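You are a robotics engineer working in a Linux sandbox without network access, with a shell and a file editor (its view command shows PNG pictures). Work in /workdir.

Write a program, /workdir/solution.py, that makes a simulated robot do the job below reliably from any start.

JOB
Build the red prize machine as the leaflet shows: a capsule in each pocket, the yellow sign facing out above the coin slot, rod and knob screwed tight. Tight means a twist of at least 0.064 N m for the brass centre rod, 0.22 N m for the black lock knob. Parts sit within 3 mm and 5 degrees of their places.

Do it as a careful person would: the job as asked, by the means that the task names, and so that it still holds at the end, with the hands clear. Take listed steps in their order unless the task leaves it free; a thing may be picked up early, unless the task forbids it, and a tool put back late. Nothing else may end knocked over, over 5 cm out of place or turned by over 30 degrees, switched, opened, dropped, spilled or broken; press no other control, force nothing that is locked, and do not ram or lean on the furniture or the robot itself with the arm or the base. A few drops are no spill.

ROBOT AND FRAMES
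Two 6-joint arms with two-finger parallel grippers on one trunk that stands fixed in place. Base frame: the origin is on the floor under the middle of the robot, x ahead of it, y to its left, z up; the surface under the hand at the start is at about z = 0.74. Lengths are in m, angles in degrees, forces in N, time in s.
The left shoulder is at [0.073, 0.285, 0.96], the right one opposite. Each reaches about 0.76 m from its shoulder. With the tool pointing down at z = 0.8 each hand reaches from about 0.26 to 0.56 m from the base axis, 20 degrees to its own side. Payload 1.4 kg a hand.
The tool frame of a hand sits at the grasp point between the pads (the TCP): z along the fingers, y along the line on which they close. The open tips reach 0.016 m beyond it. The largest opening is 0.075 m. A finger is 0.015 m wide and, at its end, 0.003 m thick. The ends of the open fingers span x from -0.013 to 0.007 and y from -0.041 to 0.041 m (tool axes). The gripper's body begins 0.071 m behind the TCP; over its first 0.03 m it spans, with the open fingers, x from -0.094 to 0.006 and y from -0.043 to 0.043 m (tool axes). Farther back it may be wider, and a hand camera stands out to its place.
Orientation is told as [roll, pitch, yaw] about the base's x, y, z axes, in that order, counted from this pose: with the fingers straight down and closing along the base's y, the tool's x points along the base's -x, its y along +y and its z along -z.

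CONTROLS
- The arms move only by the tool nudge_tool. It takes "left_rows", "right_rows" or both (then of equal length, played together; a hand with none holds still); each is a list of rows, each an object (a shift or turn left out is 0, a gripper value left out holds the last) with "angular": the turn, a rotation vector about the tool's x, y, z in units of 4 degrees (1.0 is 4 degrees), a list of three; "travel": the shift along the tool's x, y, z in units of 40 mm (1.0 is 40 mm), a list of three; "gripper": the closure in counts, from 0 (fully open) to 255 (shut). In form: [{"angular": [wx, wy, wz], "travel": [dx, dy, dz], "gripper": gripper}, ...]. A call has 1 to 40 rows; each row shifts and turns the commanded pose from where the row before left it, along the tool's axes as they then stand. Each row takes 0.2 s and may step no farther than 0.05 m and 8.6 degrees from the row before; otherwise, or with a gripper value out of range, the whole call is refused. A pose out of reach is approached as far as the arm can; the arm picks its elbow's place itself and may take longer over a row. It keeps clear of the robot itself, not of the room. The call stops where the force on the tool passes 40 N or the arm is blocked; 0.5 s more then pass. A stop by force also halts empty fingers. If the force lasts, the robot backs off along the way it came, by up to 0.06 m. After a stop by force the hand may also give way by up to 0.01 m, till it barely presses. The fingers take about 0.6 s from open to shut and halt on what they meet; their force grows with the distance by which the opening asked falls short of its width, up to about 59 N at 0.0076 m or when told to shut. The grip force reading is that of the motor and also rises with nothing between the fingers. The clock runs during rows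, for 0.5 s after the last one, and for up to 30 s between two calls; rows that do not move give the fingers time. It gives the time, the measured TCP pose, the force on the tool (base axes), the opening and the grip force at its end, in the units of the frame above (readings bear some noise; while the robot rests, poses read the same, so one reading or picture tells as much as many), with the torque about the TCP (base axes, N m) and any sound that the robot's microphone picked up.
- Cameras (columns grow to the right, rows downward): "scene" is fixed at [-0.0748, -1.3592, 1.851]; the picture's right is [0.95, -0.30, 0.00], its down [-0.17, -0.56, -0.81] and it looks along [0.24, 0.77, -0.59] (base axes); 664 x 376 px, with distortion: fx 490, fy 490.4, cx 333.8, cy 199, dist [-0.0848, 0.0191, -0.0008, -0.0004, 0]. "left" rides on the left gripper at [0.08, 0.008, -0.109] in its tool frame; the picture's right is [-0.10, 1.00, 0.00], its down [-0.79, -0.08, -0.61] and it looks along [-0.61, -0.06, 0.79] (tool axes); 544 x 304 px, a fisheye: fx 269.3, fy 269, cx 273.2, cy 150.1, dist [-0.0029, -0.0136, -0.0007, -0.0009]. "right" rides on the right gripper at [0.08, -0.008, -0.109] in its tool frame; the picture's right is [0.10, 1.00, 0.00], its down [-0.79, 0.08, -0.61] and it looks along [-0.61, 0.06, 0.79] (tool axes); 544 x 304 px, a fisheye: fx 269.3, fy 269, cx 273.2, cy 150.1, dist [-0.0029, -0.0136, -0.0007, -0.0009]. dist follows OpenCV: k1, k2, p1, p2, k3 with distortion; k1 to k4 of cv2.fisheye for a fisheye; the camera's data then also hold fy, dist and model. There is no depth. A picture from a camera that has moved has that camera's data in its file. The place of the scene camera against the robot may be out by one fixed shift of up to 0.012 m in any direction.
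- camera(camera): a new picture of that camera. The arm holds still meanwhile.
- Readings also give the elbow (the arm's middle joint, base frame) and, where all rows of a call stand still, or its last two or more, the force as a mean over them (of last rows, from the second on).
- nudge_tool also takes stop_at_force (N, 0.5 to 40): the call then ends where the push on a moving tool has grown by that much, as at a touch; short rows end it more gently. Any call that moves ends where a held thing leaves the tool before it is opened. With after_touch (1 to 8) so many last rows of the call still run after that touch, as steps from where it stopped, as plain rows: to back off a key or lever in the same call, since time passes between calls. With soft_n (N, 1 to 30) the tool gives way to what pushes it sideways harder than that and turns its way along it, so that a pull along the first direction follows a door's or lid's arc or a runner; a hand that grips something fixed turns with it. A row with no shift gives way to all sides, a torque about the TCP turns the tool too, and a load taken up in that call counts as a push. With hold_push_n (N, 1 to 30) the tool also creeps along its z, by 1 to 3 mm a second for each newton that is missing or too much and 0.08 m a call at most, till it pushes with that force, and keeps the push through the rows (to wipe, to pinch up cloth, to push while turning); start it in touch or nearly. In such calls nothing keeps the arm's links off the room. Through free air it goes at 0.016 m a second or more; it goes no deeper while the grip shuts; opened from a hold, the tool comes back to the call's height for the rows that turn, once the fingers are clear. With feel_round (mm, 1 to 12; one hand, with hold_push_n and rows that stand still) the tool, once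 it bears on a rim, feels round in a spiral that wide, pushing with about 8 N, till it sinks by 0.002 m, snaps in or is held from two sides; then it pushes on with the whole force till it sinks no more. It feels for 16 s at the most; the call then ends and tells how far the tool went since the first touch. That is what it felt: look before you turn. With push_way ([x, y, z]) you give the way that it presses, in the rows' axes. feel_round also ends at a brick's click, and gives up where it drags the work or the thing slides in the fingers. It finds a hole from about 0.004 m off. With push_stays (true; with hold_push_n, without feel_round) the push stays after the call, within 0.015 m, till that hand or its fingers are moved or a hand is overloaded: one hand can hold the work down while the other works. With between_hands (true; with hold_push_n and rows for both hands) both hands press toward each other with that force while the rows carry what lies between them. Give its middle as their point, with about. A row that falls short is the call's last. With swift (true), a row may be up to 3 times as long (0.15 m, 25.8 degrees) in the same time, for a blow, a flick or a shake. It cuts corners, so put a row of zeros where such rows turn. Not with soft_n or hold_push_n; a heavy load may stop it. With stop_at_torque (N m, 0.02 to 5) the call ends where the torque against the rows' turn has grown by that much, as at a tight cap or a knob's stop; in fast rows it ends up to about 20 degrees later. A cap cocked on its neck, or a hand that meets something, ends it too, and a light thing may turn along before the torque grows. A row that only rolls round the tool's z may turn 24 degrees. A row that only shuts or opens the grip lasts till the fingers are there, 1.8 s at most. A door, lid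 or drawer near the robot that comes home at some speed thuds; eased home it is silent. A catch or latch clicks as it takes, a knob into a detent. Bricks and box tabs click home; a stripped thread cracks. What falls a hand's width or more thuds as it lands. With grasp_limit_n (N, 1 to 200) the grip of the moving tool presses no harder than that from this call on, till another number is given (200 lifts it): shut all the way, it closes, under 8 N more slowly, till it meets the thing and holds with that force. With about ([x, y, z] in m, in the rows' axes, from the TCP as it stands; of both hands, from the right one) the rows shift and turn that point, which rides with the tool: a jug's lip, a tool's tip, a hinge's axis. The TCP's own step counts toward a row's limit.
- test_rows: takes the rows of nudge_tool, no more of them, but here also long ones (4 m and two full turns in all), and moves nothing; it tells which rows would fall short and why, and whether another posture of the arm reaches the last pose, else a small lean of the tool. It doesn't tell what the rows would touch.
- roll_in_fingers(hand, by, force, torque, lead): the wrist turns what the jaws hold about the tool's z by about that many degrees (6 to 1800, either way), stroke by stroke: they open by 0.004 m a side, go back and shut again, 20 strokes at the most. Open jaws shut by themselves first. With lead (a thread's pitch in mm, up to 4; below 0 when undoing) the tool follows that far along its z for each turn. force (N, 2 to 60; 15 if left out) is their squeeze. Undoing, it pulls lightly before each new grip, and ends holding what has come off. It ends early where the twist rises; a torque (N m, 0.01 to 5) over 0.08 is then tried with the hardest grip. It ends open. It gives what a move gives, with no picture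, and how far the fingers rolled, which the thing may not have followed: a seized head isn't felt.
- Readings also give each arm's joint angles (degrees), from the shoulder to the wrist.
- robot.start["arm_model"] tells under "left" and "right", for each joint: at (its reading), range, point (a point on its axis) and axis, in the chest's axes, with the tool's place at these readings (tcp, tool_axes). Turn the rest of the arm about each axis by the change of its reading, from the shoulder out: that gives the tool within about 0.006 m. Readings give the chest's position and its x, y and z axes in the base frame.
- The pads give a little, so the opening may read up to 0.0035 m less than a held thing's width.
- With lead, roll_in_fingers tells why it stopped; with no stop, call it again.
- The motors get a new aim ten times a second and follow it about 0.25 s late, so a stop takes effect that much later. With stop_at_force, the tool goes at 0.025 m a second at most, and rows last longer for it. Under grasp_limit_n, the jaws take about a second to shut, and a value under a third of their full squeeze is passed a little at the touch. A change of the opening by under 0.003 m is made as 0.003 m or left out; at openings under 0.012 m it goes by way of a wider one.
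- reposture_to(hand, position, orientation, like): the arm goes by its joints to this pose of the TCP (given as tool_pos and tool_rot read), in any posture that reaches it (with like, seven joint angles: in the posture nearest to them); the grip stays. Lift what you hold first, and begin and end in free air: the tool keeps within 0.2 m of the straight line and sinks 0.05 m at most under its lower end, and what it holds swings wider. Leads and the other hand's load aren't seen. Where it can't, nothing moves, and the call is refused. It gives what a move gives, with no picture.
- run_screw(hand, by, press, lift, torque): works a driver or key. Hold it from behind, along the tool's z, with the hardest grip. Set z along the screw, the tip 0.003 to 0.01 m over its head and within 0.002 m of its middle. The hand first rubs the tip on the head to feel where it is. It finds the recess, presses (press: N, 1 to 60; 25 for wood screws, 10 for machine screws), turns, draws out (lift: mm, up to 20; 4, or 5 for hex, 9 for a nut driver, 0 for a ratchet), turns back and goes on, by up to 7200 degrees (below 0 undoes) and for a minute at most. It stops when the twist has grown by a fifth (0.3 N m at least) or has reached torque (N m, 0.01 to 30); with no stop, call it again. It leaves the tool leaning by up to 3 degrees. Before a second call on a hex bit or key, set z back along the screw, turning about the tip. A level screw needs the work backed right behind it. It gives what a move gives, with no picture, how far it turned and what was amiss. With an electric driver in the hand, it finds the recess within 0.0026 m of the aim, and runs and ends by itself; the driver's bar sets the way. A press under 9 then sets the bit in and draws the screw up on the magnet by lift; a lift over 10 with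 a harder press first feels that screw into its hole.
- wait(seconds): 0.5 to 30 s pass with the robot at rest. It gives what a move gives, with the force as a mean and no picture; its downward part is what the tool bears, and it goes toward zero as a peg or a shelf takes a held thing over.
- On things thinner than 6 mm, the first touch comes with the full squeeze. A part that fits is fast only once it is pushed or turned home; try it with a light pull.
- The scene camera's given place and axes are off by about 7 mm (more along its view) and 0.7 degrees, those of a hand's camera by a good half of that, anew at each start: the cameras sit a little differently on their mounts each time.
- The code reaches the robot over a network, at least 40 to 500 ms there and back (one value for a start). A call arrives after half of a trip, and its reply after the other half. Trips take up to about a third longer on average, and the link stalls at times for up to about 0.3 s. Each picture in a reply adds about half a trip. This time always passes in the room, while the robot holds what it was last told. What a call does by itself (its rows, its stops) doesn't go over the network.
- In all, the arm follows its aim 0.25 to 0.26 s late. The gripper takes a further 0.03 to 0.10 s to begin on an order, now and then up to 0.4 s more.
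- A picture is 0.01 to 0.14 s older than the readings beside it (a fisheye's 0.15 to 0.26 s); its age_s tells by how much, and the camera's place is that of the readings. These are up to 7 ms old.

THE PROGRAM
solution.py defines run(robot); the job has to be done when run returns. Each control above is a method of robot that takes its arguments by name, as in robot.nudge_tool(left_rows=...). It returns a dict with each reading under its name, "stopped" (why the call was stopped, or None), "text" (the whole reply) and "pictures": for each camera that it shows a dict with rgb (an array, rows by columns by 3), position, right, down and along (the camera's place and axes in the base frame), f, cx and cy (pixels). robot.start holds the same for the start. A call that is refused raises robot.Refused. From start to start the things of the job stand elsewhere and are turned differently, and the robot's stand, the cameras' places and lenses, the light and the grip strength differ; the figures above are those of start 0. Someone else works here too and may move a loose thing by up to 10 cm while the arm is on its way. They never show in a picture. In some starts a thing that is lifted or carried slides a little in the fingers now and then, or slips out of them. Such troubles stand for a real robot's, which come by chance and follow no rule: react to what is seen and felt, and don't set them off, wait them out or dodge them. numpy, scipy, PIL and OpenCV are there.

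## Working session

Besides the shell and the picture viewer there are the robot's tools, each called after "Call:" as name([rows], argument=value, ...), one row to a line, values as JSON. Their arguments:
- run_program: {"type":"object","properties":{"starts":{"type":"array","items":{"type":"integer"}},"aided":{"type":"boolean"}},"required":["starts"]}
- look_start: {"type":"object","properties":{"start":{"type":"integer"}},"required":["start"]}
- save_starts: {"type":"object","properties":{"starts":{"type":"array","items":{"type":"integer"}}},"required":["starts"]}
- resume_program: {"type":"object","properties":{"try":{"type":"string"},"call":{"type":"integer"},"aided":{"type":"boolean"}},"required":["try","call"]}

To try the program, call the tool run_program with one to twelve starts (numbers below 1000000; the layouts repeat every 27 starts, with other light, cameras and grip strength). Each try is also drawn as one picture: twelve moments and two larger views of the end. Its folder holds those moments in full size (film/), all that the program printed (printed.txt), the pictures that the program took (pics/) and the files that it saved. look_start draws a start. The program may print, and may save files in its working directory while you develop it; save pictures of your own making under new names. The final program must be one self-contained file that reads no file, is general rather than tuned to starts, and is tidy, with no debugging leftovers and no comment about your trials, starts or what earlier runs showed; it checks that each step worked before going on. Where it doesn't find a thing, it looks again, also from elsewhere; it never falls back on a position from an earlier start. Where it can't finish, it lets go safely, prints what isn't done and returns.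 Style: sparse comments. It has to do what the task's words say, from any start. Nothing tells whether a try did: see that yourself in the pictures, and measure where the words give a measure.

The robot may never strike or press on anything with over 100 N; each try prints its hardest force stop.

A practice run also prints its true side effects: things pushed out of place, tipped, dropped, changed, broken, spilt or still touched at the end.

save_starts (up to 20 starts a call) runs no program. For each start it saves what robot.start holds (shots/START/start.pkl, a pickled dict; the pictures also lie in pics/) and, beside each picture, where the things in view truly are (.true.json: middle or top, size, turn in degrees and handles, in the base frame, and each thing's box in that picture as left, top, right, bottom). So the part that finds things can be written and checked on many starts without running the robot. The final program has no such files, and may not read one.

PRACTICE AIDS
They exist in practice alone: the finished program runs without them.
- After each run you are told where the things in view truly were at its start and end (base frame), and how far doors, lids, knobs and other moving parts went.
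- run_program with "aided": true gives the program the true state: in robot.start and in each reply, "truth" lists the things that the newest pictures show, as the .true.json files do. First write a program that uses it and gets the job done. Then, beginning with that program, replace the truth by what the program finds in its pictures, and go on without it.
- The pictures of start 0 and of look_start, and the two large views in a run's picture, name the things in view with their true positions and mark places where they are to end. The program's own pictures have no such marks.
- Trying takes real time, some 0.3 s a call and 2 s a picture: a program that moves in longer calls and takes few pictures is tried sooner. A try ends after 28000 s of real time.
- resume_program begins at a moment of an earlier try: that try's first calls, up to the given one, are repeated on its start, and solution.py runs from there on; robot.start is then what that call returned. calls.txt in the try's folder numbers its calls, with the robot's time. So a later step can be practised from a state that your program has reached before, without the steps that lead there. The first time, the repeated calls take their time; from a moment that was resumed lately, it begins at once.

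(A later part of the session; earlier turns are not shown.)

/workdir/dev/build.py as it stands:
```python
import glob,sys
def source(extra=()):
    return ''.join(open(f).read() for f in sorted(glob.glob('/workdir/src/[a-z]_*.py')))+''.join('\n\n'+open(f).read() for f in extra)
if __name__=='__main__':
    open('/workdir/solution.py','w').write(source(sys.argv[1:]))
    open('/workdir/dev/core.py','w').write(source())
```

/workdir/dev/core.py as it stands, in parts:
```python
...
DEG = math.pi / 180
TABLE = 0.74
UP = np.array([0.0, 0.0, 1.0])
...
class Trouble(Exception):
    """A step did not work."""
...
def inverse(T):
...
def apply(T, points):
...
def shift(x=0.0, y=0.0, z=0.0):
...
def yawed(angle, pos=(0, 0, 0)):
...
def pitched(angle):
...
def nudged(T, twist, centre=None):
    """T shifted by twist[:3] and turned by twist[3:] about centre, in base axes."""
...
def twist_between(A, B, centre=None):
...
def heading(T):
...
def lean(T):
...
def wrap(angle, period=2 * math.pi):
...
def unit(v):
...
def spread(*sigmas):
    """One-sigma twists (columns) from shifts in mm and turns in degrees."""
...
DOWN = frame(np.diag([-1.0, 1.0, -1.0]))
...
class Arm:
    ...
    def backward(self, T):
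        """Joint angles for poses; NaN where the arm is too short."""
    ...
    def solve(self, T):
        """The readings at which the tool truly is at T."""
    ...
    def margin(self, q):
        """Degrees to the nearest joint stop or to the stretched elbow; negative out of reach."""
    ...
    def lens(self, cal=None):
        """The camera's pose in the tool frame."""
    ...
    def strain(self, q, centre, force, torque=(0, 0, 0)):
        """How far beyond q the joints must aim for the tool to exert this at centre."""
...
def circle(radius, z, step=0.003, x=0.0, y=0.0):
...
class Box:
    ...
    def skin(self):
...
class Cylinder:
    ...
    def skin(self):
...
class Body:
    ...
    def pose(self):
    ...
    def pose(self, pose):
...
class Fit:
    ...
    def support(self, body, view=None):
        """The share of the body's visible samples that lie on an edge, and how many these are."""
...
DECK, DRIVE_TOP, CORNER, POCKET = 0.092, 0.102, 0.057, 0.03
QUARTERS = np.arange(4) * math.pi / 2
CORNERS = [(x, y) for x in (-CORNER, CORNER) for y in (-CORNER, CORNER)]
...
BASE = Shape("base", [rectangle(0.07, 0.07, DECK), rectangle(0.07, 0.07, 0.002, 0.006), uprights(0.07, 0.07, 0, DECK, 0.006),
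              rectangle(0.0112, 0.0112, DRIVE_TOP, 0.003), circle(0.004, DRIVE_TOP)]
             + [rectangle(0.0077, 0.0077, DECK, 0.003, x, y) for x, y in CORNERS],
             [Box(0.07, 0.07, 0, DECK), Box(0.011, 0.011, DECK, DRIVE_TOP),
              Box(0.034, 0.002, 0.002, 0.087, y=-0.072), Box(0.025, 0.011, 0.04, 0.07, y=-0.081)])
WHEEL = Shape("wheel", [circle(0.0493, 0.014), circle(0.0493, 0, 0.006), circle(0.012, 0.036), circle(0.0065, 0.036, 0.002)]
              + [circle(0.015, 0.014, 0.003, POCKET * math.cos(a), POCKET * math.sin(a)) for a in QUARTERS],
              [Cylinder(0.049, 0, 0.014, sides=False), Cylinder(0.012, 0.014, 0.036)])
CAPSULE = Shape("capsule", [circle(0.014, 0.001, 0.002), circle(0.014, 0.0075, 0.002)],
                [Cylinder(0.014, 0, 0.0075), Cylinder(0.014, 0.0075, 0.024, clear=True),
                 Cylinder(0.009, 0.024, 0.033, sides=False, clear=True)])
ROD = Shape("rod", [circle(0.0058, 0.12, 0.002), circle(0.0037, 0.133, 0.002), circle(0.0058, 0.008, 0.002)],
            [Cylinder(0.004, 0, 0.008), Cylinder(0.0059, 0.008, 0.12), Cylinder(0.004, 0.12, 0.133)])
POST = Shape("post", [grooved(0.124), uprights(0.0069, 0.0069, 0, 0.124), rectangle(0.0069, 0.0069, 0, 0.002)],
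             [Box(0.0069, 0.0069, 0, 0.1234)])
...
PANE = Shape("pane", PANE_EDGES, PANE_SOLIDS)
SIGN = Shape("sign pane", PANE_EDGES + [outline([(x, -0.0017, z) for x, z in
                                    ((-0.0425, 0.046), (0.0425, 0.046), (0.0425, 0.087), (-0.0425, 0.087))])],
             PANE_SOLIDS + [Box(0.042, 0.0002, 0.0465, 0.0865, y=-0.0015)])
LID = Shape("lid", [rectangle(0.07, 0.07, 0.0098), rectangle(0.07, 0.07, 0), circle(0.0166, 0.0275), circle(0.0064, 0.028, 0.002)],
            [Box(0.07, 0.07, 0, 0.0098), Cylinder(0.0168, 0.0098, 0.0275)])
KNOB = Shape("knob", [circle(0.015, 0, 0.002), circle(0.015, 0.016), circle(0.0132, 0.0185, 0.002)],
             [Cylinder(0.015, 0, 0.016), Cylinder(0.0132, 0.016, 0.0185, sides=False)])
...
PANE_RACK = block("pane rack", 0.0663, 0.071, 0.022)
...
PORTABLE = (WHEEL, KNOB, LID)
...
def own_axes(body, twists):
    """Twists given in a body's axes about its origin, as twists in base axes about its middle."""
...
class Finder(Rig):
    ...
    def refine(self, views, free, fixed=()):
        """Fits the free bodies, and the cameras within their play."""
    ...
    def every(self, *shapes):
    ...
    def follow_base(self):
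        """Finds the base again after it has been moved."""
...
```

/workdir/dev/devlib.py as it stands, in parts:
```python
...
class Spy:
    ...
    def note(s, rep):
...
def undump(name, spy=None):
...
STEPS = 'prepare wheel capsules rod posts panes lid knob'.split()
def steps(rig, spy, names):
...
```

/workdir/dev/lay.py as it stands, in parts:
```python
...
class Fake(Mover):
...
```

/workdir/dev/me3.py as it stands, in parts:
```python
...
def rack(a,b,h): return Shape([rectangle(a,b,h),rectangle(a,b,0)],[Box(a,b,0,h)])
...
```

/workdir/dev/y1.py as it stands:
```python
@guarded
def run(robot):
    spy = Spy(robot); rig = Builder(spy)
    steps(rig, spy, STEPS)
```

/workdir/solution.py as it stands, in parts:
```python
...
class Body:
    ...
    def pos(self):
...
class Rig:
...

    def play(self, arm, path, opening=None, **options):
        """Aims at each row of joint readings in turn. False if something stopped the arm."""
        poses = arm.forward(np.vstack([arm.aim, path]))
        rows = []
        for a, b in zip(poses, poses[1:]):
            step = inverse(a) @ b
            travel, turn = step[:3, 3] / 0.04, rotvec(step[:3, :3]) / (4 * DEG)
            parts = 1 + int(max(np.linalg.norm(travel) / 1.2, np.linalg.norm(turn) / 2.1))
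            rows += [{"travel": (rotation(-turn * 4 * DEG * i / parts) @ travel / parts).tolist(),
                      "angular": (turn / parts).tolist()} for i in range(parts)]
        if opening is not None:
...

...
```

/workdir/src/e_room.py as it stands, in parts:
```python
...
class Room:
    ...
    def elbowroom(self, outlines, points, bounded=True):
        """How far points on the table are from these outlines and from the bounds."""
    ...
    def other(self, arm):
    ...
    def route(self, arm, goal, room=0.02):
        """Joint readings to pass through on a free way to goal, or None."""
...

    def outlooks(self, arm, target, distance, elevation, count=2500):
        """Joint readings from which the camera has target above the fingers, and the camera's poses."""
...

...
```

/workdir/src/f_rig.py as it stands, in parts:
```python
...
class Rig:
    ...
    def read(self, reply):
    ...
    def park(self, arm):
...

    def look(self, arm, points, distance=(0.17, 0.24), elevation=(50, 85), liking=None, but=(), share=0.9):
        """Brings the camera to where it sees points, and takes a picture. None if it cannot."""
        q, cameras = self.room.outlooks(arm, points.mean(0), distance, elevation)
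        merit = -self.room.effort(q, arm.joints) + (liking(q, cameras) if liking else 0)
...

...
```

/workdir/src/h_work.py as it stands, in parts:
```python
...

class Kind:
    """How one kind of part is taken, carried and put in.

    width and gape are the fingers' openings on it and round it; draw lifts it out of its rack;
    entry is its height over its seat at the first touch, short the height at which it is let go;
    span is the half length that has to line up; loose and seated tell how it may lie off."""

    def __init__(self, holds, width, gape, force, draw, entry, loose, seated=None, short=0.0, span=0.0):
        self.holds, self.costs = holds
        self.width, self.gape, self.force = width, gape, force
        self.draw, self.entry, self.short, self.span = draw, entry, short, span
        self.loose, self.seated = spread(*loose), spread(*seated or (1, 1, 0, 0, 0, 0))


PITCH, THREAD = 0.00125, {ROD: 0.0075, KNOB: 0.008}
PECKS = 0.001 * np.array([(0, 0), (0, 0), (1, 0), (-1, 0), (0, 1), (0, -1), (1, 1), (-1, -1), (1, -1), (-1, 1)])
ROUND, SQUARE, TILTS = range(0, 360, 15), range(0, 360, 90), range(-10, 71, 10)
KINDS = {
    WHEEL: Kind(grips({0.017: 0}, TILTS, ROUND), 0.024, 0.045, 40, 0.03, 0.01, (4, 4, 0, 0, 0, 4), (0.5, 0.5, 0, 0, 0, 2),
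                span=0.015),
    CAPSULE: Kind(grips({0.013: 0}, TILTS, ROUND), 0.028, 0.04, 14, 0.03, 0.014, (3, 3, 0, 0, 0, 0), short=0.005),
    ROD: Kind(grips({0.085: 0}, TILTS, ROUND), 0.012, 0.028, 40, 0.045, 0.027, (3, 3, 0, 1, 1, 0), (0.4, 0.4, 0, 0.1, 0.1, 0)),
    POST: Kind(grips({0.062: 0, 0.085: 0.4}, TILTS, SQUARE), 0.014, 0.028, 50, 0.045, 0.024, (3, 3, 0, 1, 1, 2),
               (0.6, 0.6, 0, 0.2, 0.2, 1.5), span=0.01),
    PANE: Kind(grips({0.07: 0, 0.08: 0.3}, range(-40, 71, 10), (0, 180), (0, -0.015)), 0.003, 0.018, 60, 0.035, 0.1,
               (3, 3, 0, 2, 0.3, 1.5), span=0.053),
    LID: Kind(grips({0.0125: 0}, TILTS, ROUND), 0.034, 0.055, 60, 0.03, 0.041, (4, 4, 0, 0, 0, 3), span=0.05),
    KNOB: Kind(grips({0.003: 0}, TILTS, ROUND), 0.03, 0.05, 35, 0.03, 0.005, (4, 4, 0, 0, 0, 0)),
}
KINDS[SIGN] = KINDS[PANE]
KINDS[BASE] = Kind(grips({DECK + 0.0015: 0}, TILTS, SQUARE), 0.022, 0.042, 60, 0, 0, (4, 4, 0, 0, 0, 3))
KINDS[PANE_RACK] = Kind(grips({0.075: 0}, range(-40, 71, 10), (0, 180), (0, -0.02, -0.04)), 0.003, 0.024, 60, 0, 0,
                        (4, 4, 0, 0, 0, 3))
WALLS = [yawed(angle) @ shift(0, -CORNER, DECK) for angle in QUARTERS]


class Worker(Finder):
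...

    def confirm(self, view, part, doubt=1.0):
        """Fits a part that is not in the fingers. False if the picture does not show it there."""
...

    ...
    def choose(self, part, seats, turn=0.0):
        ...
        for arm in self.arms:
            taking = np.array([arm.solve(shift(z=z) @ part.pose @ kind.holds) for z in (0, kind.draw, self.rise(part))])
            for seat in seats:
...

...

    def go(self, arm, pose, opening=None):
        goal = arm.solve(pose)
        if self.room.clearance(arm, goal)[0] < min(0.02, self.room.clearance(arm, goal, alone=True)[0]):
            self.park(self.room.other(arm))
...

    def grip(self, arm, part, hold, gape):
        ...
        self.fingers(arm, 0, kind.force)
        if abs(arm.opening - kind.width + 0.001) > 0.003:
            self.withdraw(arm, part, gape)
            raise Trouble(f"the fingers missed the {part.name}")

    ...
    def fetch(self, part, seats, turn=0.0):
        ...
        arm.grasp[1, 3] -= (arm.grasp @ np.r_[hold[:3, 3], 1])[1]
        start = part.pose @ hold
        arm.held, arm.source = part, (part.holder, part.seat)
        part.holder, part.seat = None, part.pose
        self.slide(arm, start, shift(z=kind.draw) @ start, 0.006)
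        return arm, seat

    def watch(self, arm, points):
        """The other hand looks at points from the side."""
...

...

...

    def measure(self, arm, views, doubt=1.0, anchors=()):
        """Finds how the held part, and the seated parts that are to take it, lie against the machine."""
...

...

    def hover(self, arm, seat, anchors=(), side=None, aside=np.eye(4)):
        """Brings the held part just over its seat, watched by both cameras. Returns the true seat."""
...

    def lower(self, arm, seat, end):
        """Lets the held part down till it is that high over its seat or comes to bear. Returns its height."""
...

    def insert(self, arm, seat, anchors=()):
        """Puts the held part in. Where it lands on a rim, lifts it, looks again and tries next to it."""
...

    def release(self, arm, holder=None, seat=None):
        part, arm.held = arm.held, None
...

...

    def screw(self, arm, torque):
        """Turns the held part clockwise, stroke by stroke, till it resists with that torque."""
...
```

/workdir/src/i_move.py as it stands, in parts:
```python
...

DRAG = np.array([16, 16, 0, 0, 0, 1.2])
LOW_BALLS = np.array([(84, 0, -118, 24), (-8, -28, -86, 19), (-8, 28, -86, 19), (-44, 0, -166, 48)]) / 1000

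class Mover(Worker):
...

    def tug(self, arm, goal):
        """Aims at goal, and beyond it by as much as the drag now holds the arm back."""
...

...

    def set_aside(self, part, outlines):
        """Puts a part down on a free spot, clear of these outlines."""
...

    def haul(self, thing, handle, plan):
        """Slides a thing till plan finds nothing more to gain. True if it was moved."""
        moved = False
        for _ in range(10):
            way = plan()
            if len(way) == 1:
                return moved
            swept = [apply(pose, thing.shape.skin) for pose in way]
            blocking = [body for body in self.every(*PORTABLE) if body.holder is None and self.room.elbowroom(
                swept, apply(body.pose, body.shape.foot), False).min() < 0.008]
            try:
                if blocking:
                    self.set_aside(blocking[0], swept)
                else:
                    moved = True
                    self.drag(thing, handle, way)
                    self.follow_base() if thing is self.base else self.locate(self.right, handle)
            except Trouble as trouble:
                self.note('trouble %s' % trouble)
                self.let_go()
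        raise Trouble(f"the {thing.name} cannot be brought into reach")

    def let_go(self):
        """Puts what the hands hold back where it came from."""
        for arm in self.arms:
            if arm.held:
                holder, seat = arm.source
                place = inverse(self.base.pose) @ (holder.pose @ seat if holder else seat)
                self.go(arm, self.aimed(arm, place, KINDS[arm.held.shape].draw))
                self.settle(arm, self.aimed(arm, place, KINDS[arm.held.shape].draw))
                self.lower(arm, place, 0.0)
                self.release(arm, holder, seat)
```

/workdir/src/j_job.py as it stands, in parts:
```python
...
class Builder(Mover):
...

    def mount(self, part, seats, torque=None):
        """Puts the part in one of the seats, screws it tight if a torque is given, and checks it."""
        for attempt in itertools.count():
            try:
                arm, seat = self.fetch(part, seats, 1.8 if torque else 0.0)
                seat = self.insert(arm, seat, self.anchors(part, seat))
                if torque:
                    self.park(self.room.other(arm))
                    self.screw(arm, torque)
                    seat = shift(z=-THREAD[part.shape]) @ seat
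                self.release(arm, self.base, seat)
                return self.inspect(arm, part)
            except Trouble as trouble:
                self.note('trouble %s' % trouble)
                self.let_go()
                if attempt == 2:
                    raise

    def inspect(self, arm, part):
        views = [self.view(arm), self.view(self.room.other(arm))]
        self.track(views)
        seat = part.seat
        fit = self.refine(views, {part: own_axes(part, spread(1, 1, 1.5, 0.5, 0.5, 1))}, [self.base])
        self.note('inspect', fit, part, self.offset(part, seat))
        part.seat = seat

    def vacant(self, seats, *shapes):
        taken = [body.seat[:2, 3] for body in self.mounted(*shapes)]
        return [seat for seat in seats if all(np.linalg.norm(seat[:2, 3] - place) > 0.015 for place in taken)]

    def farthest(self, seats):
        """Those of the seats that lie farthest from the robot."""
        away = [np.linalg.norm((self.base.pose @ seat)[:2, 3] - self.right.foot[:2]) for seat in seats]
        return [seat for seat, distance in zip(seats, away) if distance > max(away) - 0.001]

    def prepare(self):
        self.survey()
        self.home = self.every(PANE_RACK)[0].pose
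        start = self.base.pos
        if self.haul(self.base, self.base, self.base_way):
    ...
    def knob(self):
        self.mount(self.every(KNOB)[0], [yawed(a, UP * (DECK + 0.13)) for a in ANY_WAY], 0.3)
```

```bash
cd /workdir && python3 - <<'E'
import re
def sub(path, old, new, n=1):
    s=open(path).read()
    assert s.count(old)>=1, (path, old[:60])
    open(path,'w').write(s.replace(old,new) if n==0 else s.replace(old,new,n))
def between(path, a, b, new):
    s=open(path).read(); i=s.index(a); j=s.index(b,i) if b else len(s)
    open(path,'w').write(s[:i]+new+s[j:])
open('dev/ed.py','w').write('''def sub(path, old, new):
    path='/workdir/src/'+path; s=open(path).read()
    assert s.count(old)==1, (path, s.count(old), old[:60])
    open(path,'w').write(s.replace(old,new))
def between(path, a, b, new):
    path='/workdir/src/'+path; s=open(path).read(); assert s.count(a)==1, (path, s.count(a), a); i=s.index(a); j=s.index(b,i) if b else len(s)
    open(path,'w').write(s[:i]+new+s[j:])
''')
H='src/h_work.py'
between(H,'class Kind:','PITCH, THREAD','''class Kind:
    """How one kind of part is taken, carried and put in.

    width and gape are the fingers' openings on it and round it; draw lifts it out of its rack;
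    entry is its height over its seat at the first touch, short the height at which it is let go,
    caught the height under which it finds the rest of its way by itself; span is the half length
    that has to line up; loose and seated tell how it may lie off."""

    def __init__(self, holds, width, gape, force, draw, entry, loose, seated=None, short=0.0, caught=0.003, span=0.0):
        self.holds, self.costs = holds
        self.width, self.gape, self.force = width, gape, force
        self.draw, self.entry, self.short, self.caught, self.span = draw, entry, short, caught, span
        self.loose, self.seated = spread(*loose), spread(*seated or (1, 1, 0, 0, 0, 0))

    def held_at(self, opening):
        return -min(0.004, 0.6 * self.width) < opening - self.width < 0.003


''')
between(H,'KINDS = {','WALLS =','''KINDS = {
    WHEEL: Kind(grips({0.017: 0}, TILTS, ROUND), 0.023, 0.045, 40, 0.03, 0.01, (4, 4, 0, 0, 0, 4), (0.5, 0.5, 0, 0, 0, 2),
                span=0.015),
    CAPSULE: Kind(grips({0.013: 0}, TILTS, ROUND), 0.026, 0.04, 14, 0.03, 0.014, (3, 3, 0, 0, 0, 0), short=0.005, caught=0.008),
    ROD: Kind(grips({0.085: 0}, TILTS, ROUND), 0.011, 0.028, 40, 0.045, 0.027, (3, 3, 0, 1, 1, 0), (0.4, 0.4, 0, 0.1, 0.1, 0),
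              caught=0.008),
    POST: Kind(grips({0.062: 0, 0.085: 0.4}, TILTS, SQUARE), 0.0132, 0.028, 50, 0.045, 0.024, (3, 3, 0, 1, 1, 2),
               (0.6, 0.6, 0, 0.2, 0.2, 1.5), caught=0.013, span=0.01),
    PANE: Kind(grips({0.07: 0, 0.08: 0.3}, range(-40, 71, 10), (0, 180), (0, -0.015)), 0.002, 0.018, 60, 0.035, 0.1,
               (3, 3, 0, 2, 0.3, 1.5), caught=0.015, span=0.053),
    LID: Kind(grips({0.0125: 0}, TILTS, ROUND), 0.033, 0.055, 60, 0.03, 0.041, (4, 4, 0, 0, 0, 3), span=0.05),
    KNOB: Kind(grips({0.003: 0}, TILTS, ROUND), 0.029, 0.05, 35, 0.03, 0.005, (4, 4, 0, 0, 0, 0)),
}
KINDS[SIGN] = KINDS[PANE]
KINDS[BASE] = Kind(grips({DECK + 0.0015: 0}, TILTS, SQUARE), 0.022, 0.042, 60, 0, 0, (4, 4, 0, 0, 0, 3))
KINDS[PANE_RACK] = Kind(grips({0.075: 0}, range(-40, 71, 10), (0, 180), (0, -0.02, -0.04)), 0.002, 0.024, 60, 0, 0,
                        (4, 4, 0, 0, 0, 3))
''')
sub(H,"for z in (0, kind.draw, self.rise(part))])","for z in (0, self.draw(part), self.rise(part))])")
sub(H,'''    def go(self, arm, pose, opening=None):
        goal = arm.solve(pose)
''','''    def draw(self, part):
        """How far the part is lifted to come free."""
        kind = KINDS[part.shape]
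        return kind.entry + 0.01 if part.holder is self.base else kind.draw

    def go(self, arm, pose, opening=None):
        goal = arm.solve(pose)
        if arm.margin(goal) < 0:
            raise Trouble(f"the {arm.name} arm does not reach")
''')
sub(H,"        if abs(arm.opening - kind.width + 0.001) > 0.003:\n","        if not kind.held_at(arm.opening):\n")
sub(H,'''        start = part.pose @ hold
        arm.held, arm.source = part, (part.holder, part.seat)
        part.holder, part.seat = None, part.pose
        self.slide(arm, start, shift(z=kind.draw) @ start, 0.006)
''','''        start, draw = part.pose @ hold, self.draw(part)
        arm.held, arm.source = part, (part.holder, part.seat, arm.grasp.copy(), draw)
        part.holder, part.seat = None, part.pose
        self.slide(arm, start, shift(z=draw) @ start, 0.006)
''')
between(H,'    def watch(','    def measure(','''    def watch(self, arm, points, used):
        """The other hand looks at points along the line on which the fingers close, from a place not yet used."""
        watcher, across = self.room.other(arm), arm.tool()[:3, 1]

        def crosswise(q, cameras):
            eyes = cameras[:, :3, 3]
            rays = eyes - points.mean(0)
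            stale = sum(np.exp(-((eyes - view.eye) ** 2).sum(1) / 0.07 ** 2) for view in used)
            return 3 * np.minimum(np.abs(unit(rays) @ across), 0.75) - 6 * np.linalg.norm(rays, axis=1) - stale

        if watcher.opening < 0.07:
            self.fingers(watcher, 0.075)
        return self.look(watcher, points, (0.16, 0.34), (18, 60), crosswise, share=0.7, count=8000)

''')
between(H,'    def hover(','    def lower(','''    def hover(self, arm, seat, anchors, aside):
        """Brings the held part just over its seat, watched by both cameras. Returns the true seat."""
        part = arm.held
        kind = KINDS[part.shape]
        for turn in range(4):
            views = [self.view(arm), self.view(self.room.other(arm))]
            for doubt in (0.4 if turn else 1.0, 3.0):
                fit = self.measure(arm, views, doubt, anchors)
                if max(fit.support(part, view)[0] for view in views) > 0.55:
                    break
            true = self.trued(seat, anchors) @ aside
            off = self.offset(part, true)
            self.note("hover", fit, part, off)
            if turn and (turn == 3 or np.linalg.norm(off * [1, 1, 0, 0.02, 0.02, kind.span]) < 0.0007):
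                return true
            self.settle(arm, self.aimed(arm, true, kind.entry + 0.004), part.pos)

''')
between(H,'    def insert(','    def release(','''    def back_off(self, arm, seat, height):
        self.play(arm, [arm.joints + arm.lag] * 2)
        self.slide(arm, arm.tool(), self.aimed(arm, seat, height), 0.005)

    def insert(self, arm, seat, anchors=()):
        """Puts the held part in. Where it lands on a rim, lifts it, looks again and tries next to it."""
        part, used = arm.held, []
        kind = KINDS[part.shape]
        mouth = apply(self.base.pose @ seat, circle(max(kind.span, 0.008), kind.entry + 0.005, 0.02)[:, :3])
        self.go(arm, self.aimed(arm, seat, kind.entry + 0.01))
        for attempt, (x, y) in enumerate(PECKS):
            if attempt % 2 == 0:
                used += filter(None, [self.watch(arm, mouth, used)])
            true = self.hover(arm, seat, anchors, shift(x, y))
            if self.lower(arm, true, kind.short) < kind.caught:
                return true @ shift(-x, -y)
            self.back_off(arm, true, kind.entry + 0.006)
        raise Trouble(f"the {part.name} does not go in")

''')
sub(H,"PECKS = 0.001 * np.array([(0, 0), (0, 0), (1, 0), (-1, 0), (0, 1), (0, -1), (1, 1), (-1, -1), (1, -1), (-1, 1)])",
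 "PECKS = 0.001 * np.array([(0, 0), (0, 0), (0, 0), (0, 1), (0, -1), (1, 0), (-1, 0), (1, 1), (-1, -1), (1, -1), (-1, 1), (0, 0)])")
between(H,'    def screw(',None,'''    def screw(self, arm, seat, torque):
        """Turns the held part clockwise, stroke by stroke, till it is down and resists with that torque."""
        part = arm.held
        kind, turns = KINDS[part.shape], THREAD[part.shape] / PITCH
        grip = inverse(self.base.pose) @ shift(z=-self.offset(part, seat)[2]) @ arm.tool()
        high, low = self.stroke(arm, part, grip)
        angle = self.sweep(arm, grip, 0, low, (-0.005, -0.005))[0]
        turned, stops = -angle / (2 * math.pi), 0
        arm.held, part.holder, part.seat = None, self.base, seat
        while stops < (2 if turned > turns - 1 else 5) and turned < turns + 3:
            sunk = -PITCH * min(turned, turns)
            self.play(arm, [arm.joints + arm.lag] * 2)
            self.fingers(arm, kind.gape)
            self.sweep(arm, grip, angle, high, (sunk, sunk))
            self.settle(arm, self.base.pose @ yawed(high, UP * sunk) @ grip, within=0.0015)
            self.fingers(arm, 0, kind.force)
            if not kind.held_at(arm.opening):
                break
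            angle, through = self.sweep(arm, grip, high, low, (sunk, sunk - 0.001), stop_at_torque=torque)
            turned += (high - angle) / (2 * math.pi)
            stops = 0 if through else stops + 1
            self.note("stroke", None, None, np.array([turned * .36, arm.opening, 0, angle, 0, 0]))
        self.withdraw(arm, part, kind.gape)
        if stops < 2:
            raise Trouble(f"the {part.name} does not come tight")
        part.seat = shift(z=-THREAD[part.shape]) @ seat
''')
R='src/f_rig.py'
sub(R,"liking=None, but=(), share=0.9):","liking=None, but=(), share=0.9, count=2500):")
sub(R,"self.room.outlooks(arm, points.mean(0), distance, elevation)","self.room.outlooks(arm, points.mean(0), distance, elevation, count)")
sub('src/e_room.py',"elevation, count=2500):","elevation, count):")
M='src/i_move.py'
sub(M,"DRAG = np.array([16, 16, 0, 0, 0, 1.2])\n","FRICTION, FRICTION_ARM = {BASE: 12.0, PANE_RACK: 2.5}, 0.075\n")
between(M,'    def tug(','    def set_aside(','''    def tow(self, arm, thing, grasp, way):
        """Pulls the gripped thing along the way, as hard as it takes to keep it sliding."""
        metric, pull, stalls = np.array([1, 1, 0, 0, 0, FRICTION_ARM]), 0.7, 0
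        for _ in range(20 + 6 * len(way)):
            before = thing.pose
            gaps = [np.linalg.norm(twist_between(before, pose) * metric) for pose in way]
            ahead = next((i for i in range(np.argmin(gaps) + 1, len(way)) if gaps[i] > 0.012), -1)
            if gaps[ahead] < 0.004 or stalls > 3 or not KINDS[thing.shape].held_at(arm.opening):
                return
            course = twist_between(before, way[ahead]) / gaps[ahead]
            goal = nudged(before, course * min(gaps[ahead], 0.006)) @ grasp
            q, load = arm.solve(goal), pull * FRICTION[thing.shape] * course * metric ** 2
            if arm.margin(q) < 0:
                return
            self.follow(arm, [arm.aim, q + arm.lag + arm.strain(q, np.r_[before[:2, 3], goal[2, 3]], load[:3], load[3:])], 0.012, 0)
            tool = arm.tool()
            turn = yawed(np.angle(complex(*tool[:2, 1]) / complex(*grasp[:2, 1])))
            thing.pose = shift(*(tool - turn @ grasp)[:2, 3], TABLE) @ turn
            gained = twist_between(before, thing.pose) * metric ** 2 @ course
            pull = float(np.clip(pull + np.clip(25 * (0.006 - gained), -0.15, 0.12), 0, 1.7))
            stalls = stalls + 1 if gained < 0.001 and pull > 1.69 else 0
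            self.note('tug %.2f %.1f %d' % (pull, gained * 1e3, ahead), None, None, twist_between(tool, thing.pose @ grasp))

    def drag(self, thing, handle, way):
        """Grips the handle and slides the thing along the way, as far as one grip goes."""
        gape = KINDS[thing.shape].gape
        turning = math.copysign(DEG, wrap(heading(way[-1]) - heading(way[0])))
        found = self.handhold(thing, handle, way)
        for twist in (10, 20, -10, -20) if thing is not handle else ():
            found = found or self.handhold(thing, handle, way[:1], twist * turning)
        if not found:
            raise Trouble(f"no hold by which to slide the {thing.name}")
        arm, hold, count = found
        self.note('drag %s %s tilt %.0f: %d of %d' % (thing.name, arm.name, lean(hold @ DOWN) / DEG, count, len(way)))
        self.grip(arm, handle, hold, gape)
        if count > 1:
            self.tow(arm, thing, inverse(thing.pose) @ handle.pose @ hold, way[:count])
        self.withdraw(arm, handle, gape)

''')
between(M,'    def haul(',None,'''    def haul(self, thing, handle, plan):
        """Slides a thing till plan finds nothing more to gain. True if it was moved."""
        moved = False
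        self.locate(self.right, handle)
        for _ in range(10):
            way = plan()
            if len(way) == 1:
                return moved
            swept = [apply(pose, thing.shape.skin) for pose in way]
            blocking = [body for body in self.every(*PORTABLE) if body.holder is None and self.room.elbowroom(
                swept, apply(body.pose, body.shape.foot), False).min() < 0.008]
            try:
                if blocking:
                    self.set_aside(blocking[0], swept)
                else:
                    moved = True
                    self.drag(thing, handle, way)
            except Trouble as trouble:
                self.note('trouble %s' % trouble)
                self.let_go()
            self.follow_base() if thing is self.base else self.locate(self.right, handle)
        raise Trouble(f"the {thing.name} cannot be brought into reach")

    def let_go(self):
        """Puts what the hands hold back where it came from."""
        for arm in self.arms:
            if arm.held:
                holder, seat, grasp, draw = arm.source
                place = inverse(self.base.pose) @ (holder.pose @ seat if holder else seat)
                for (x, y), arm.grasp in itertools.product(1.5 * PECKS[2:-1], (grasp, arm.grasp)):
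                    self.go(arm, self.aimed(arm, place @ shift(x, y), draw))
                    self.settle(arm, self.aimed(arm, place @ shift(x, y), draw), arm.held.pos)
                    if self.lower(arm, place @ shift(x, y), 0.0) < 0.006:
                        break
                    self.back_off(arm, place, draw)
                else:
                    self.lower(arm, place, 0.0)
                self.release(arm, holder, seat)
''')
J='src/j_job.py'
between(J,'    def mount(','    def vacant(','''    def mount(self, part, seats, torque=None):
        """Puts the part in one of the seats, screws it tight if a torque is given, and checks it."""
        for attempt in itertools.count():
            try:
                arm, seat = self.fetch(part, seats, 1.8 if torque else 0.0)
                seat = self.insert(arm, seat, self.anchors(part, seat))
                if torque:
                    self.park(self.room.other(arm))
                    self.screw(arm, seat, torque)
                else:
                    self.release(arm, self.base, seat)
                return self.inspect(arm, part)
            except Trouble as trouble:
                self.note('trouble %s' % trouble)
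                self.let_go()
                if attempt == 3:
                    raise

    def inspect(self, arm, part):
        """Checks in pictures that the part sits in its seat."""
        seat, views = part.seat, [self.view(arm), self.view(self.room.other(arm))]
        for doubt in (1, 3, 3):
            part.seat = seat
            self.track(views)
            fit = self.refine(views, {part: own_axes(part, spread(1, 1, 1.5 * doubt, 0.5, 0.5, 1))}, [self.base])
            off = self.offset(part, seat)
            self.note('inspect', fit, part, off)
            if fit.support(part)[0] > 0.5 and abs(off[2]) < 0.0022 and np.abs(off[:2]).max() < 0.004:
                part.seat = seat
                return
            top = part.skin[part.shape.skin[:, 2] > part.shape.height - 0.01]
            views = [self.look(hand, top, (0.16, 0.3), (20, 55), but=[part], share=0.6) or self.view(hand) for hand in self.arms]
        raise Trouble(f"the {part.name} is not in its place")

''')
sub(J,'''        self.home = self.every(PANE_RACK)[0].pose
''','''        self.home = self.every(PANE_RACK)[0].pose
''')
E
cat > dev/w1.py <<'E'
exec(open('/workdir/dev/lay.py').read().split("if __name__")[0])
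import pickle
mount=undump('/workdir/runs/026_start0/ck_posts.pkl')[1]
for n in map(int,sys.argv[1:]):
    r=Fake(n); P=r.P; rack=P['grack'][0]; r.home=rack.pose
    for a,b in zip(r.arms,mount.arms): a.mount=b.mount
    r.base.pose=r.base_way()[-1]
    for b in P['wheel']+P['capsule']+P['rod']: r.room.bodies.remove(b)
    def travel(arm,q,opening=None):
        if r.room.route(arm,q) is None: return False
        arm.joints=q; return True
    r.travel=travel; r.fingers=lambda *a:None
    class V: pass
    def view(arm): v=V(); v.eye=(arm.tool()@arm.lens())[:3,3]; return v
    r.view=view; out=[]
    def trial(b,seats):
        c=r.choose(b,seats)
        if not c: out.append('--'); return None
        arm,hold,seat=c; k=KINDS[b.shape]; w=r.room.other(arm); w.joints=w.backward(shift(0.27, 0.45 * w.side, 1.03) @ pitched(-15 * DEG) @ DOWN)
        arm.grasp=inverse(hold); arm.held=b; arm.opening=k.width; arm.joints=arm.solve(r.aimed(arm,seat,k.entry+.01)); b.holder=None; b.seat=arm.tool()@arm.grasp
        mouth=apply(r.base.pose @ seat, circle(max(k.span, 0.008), k.entry + 0.005, 0.02)[:, :3]); t=time.time()
        v=r.watch(arm,mouth,[]); ray=v and v.eye-mouth.mean(0)
        out.append('%s%.2f/%d'%(arm.name[0],abs(unit(ray)@arm.tool()[:3,1]),100*np.linalg.norm(ray)) if v else 'none')
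        arm.held=None; arm.opening=.075; b.holder=r.base; b.seat=seat; arm.joints=arm.backward(shift(0.27, 0.45 * arm.side, 1.03) @ pitched(-15 * DEG) @ DOWN); return seat
    for b,(x,y) in zip(P['post'],CORNERS): trial(b,[yawed(a,(x,y,DECK-.024)) for a in QUARTERS])
    out.append('|'); rack.pose=r.rack_way(False,r.base.pose@WALLS[0])[-1]; free=[1,2,3]
    for b in P['plain'][::-1]:
        s=trial(b,[WALLS[i]@yawed(a) for i in free for a in (0,math.pi)])
        if s is not None: free=[i for i in free if np.linalg.norm(WALLS[i][:3,3]-s[:3,3])>.01]
    trial(P['sign'][0],WALLS[:1]); print(n,*out)
E
export OPENBLAS_NUM_THREADS=1; python3 dev/build.py dev/devlib.py dev/y1.py && time python3 dev/w1.py 0 1 2 3 4 5 6 7
```

```text
0 r0.62/18 r0.63/19 r0.62/32 r0.84/27 | r0.76/22 r0.84/22 r0.77/16 r0.70/22
1 r0.76/22 r0.91/25 r0.65/23 r0.79/26 | r0.74/18 r0.73/23 r0.82/23 r0.85/16
2 r0.93/25 r0.87/25 r0.76/16 r0.76/20 | r0.78/16 r0.79/25 r0.83/23 r0.79/24
3 r0.71/22 r0.73/20 r0.75/26 r0.72/25 | r0.80/16 r0.74/23 r0.78/23 r0.76/22
4 r0.72/19 r0.75/26 r0.61/21 r0.73/31 | r0.85/24 r0.77/20 r0.77/23 r0.87/16
5 r0.94/26 r0.60/22 r0.79/19 r0.71/20 | r0.80/16 r0.74/23 r0.79/23 r0.74/24
6 r0.89/16 r0.90/28 r0.62/21 r0.84/28 | r0.84/24 r0.80/24 r0.83/22 r0.88/16
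7 l0.87/25 r0.74/28 r0.63/17 r0.70/30 | r0.82/24 r0.83/20 r0.73/23 r0.80/16
real	0m47.231s
user	0m38.516s
sys	0m4.994s
```

```bash
cd /workdir && python3 - <<'E'
exec(open('dev/ed.py').read())
sub('h_work.py','''    def confirm(self, view, part, doubt=1.0):''','''    def play(self, arm, path, opening=None, **options):
        through = super().play(arm, path, opening, **options)
        if arm.held and not KINDS[arm.held.shape].held_at(arm.opening):
            part, arm.held = arm.held, None
            part.seat = yawed(heading(part.pose), (*part.pos[:2], TABLE))
            self.fingers(arm, KINDS[part.shape].gape)
            raise Trouble(f"the {part.name} slipped out of the fingers")
        return through

    def confirm(self, view, part, doubt=1.0):''')
sub('h_work.py','''        self.slide(arm, start, shift(z=draw) @ start, 0.006)
''','''        self.slide(arm, start, shift(z=draw) @ start, 0.006)
        if arm.tool()[2, 3] - start[2, 3] < 0.3 * draw:
            self.release(arm, *arm.source[:2])
            raise Trouble(f"the {part.name} does not come free")
''')
sub('h_work.py',"and turned < turns + 3:","and turned < 2 * turns + 1:")
sub('j_job.py','''        self.mount(self.every(KNOB)[0], [yawed(a, UP * (DECK + 0.13)) for a in ANY_WAY], 0.3)
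''','''        self.mount(self.every(KNOB)[0], [yawed(a, UP * (DECK + 0.13)) for a in ANY_WAY], 0.3)

    def clear_away(self):
        for arm in self.arms:
            self.park(arm)
''')
E
cat > dev/y1.py <<'E'
@guarded
def run(robot):
    spy = Spy(robot); rig = Builder(spy)
    steps(rig, spy, STEPS + ['clear_away'])
E
export OPENBLAS_NUM_THREADS=1; python3 dev/build.py dev/devlib.py dev/y1.py && python3 -m pyflakes solution.py 2>/dev/null | head
```

```text
(no output)
```

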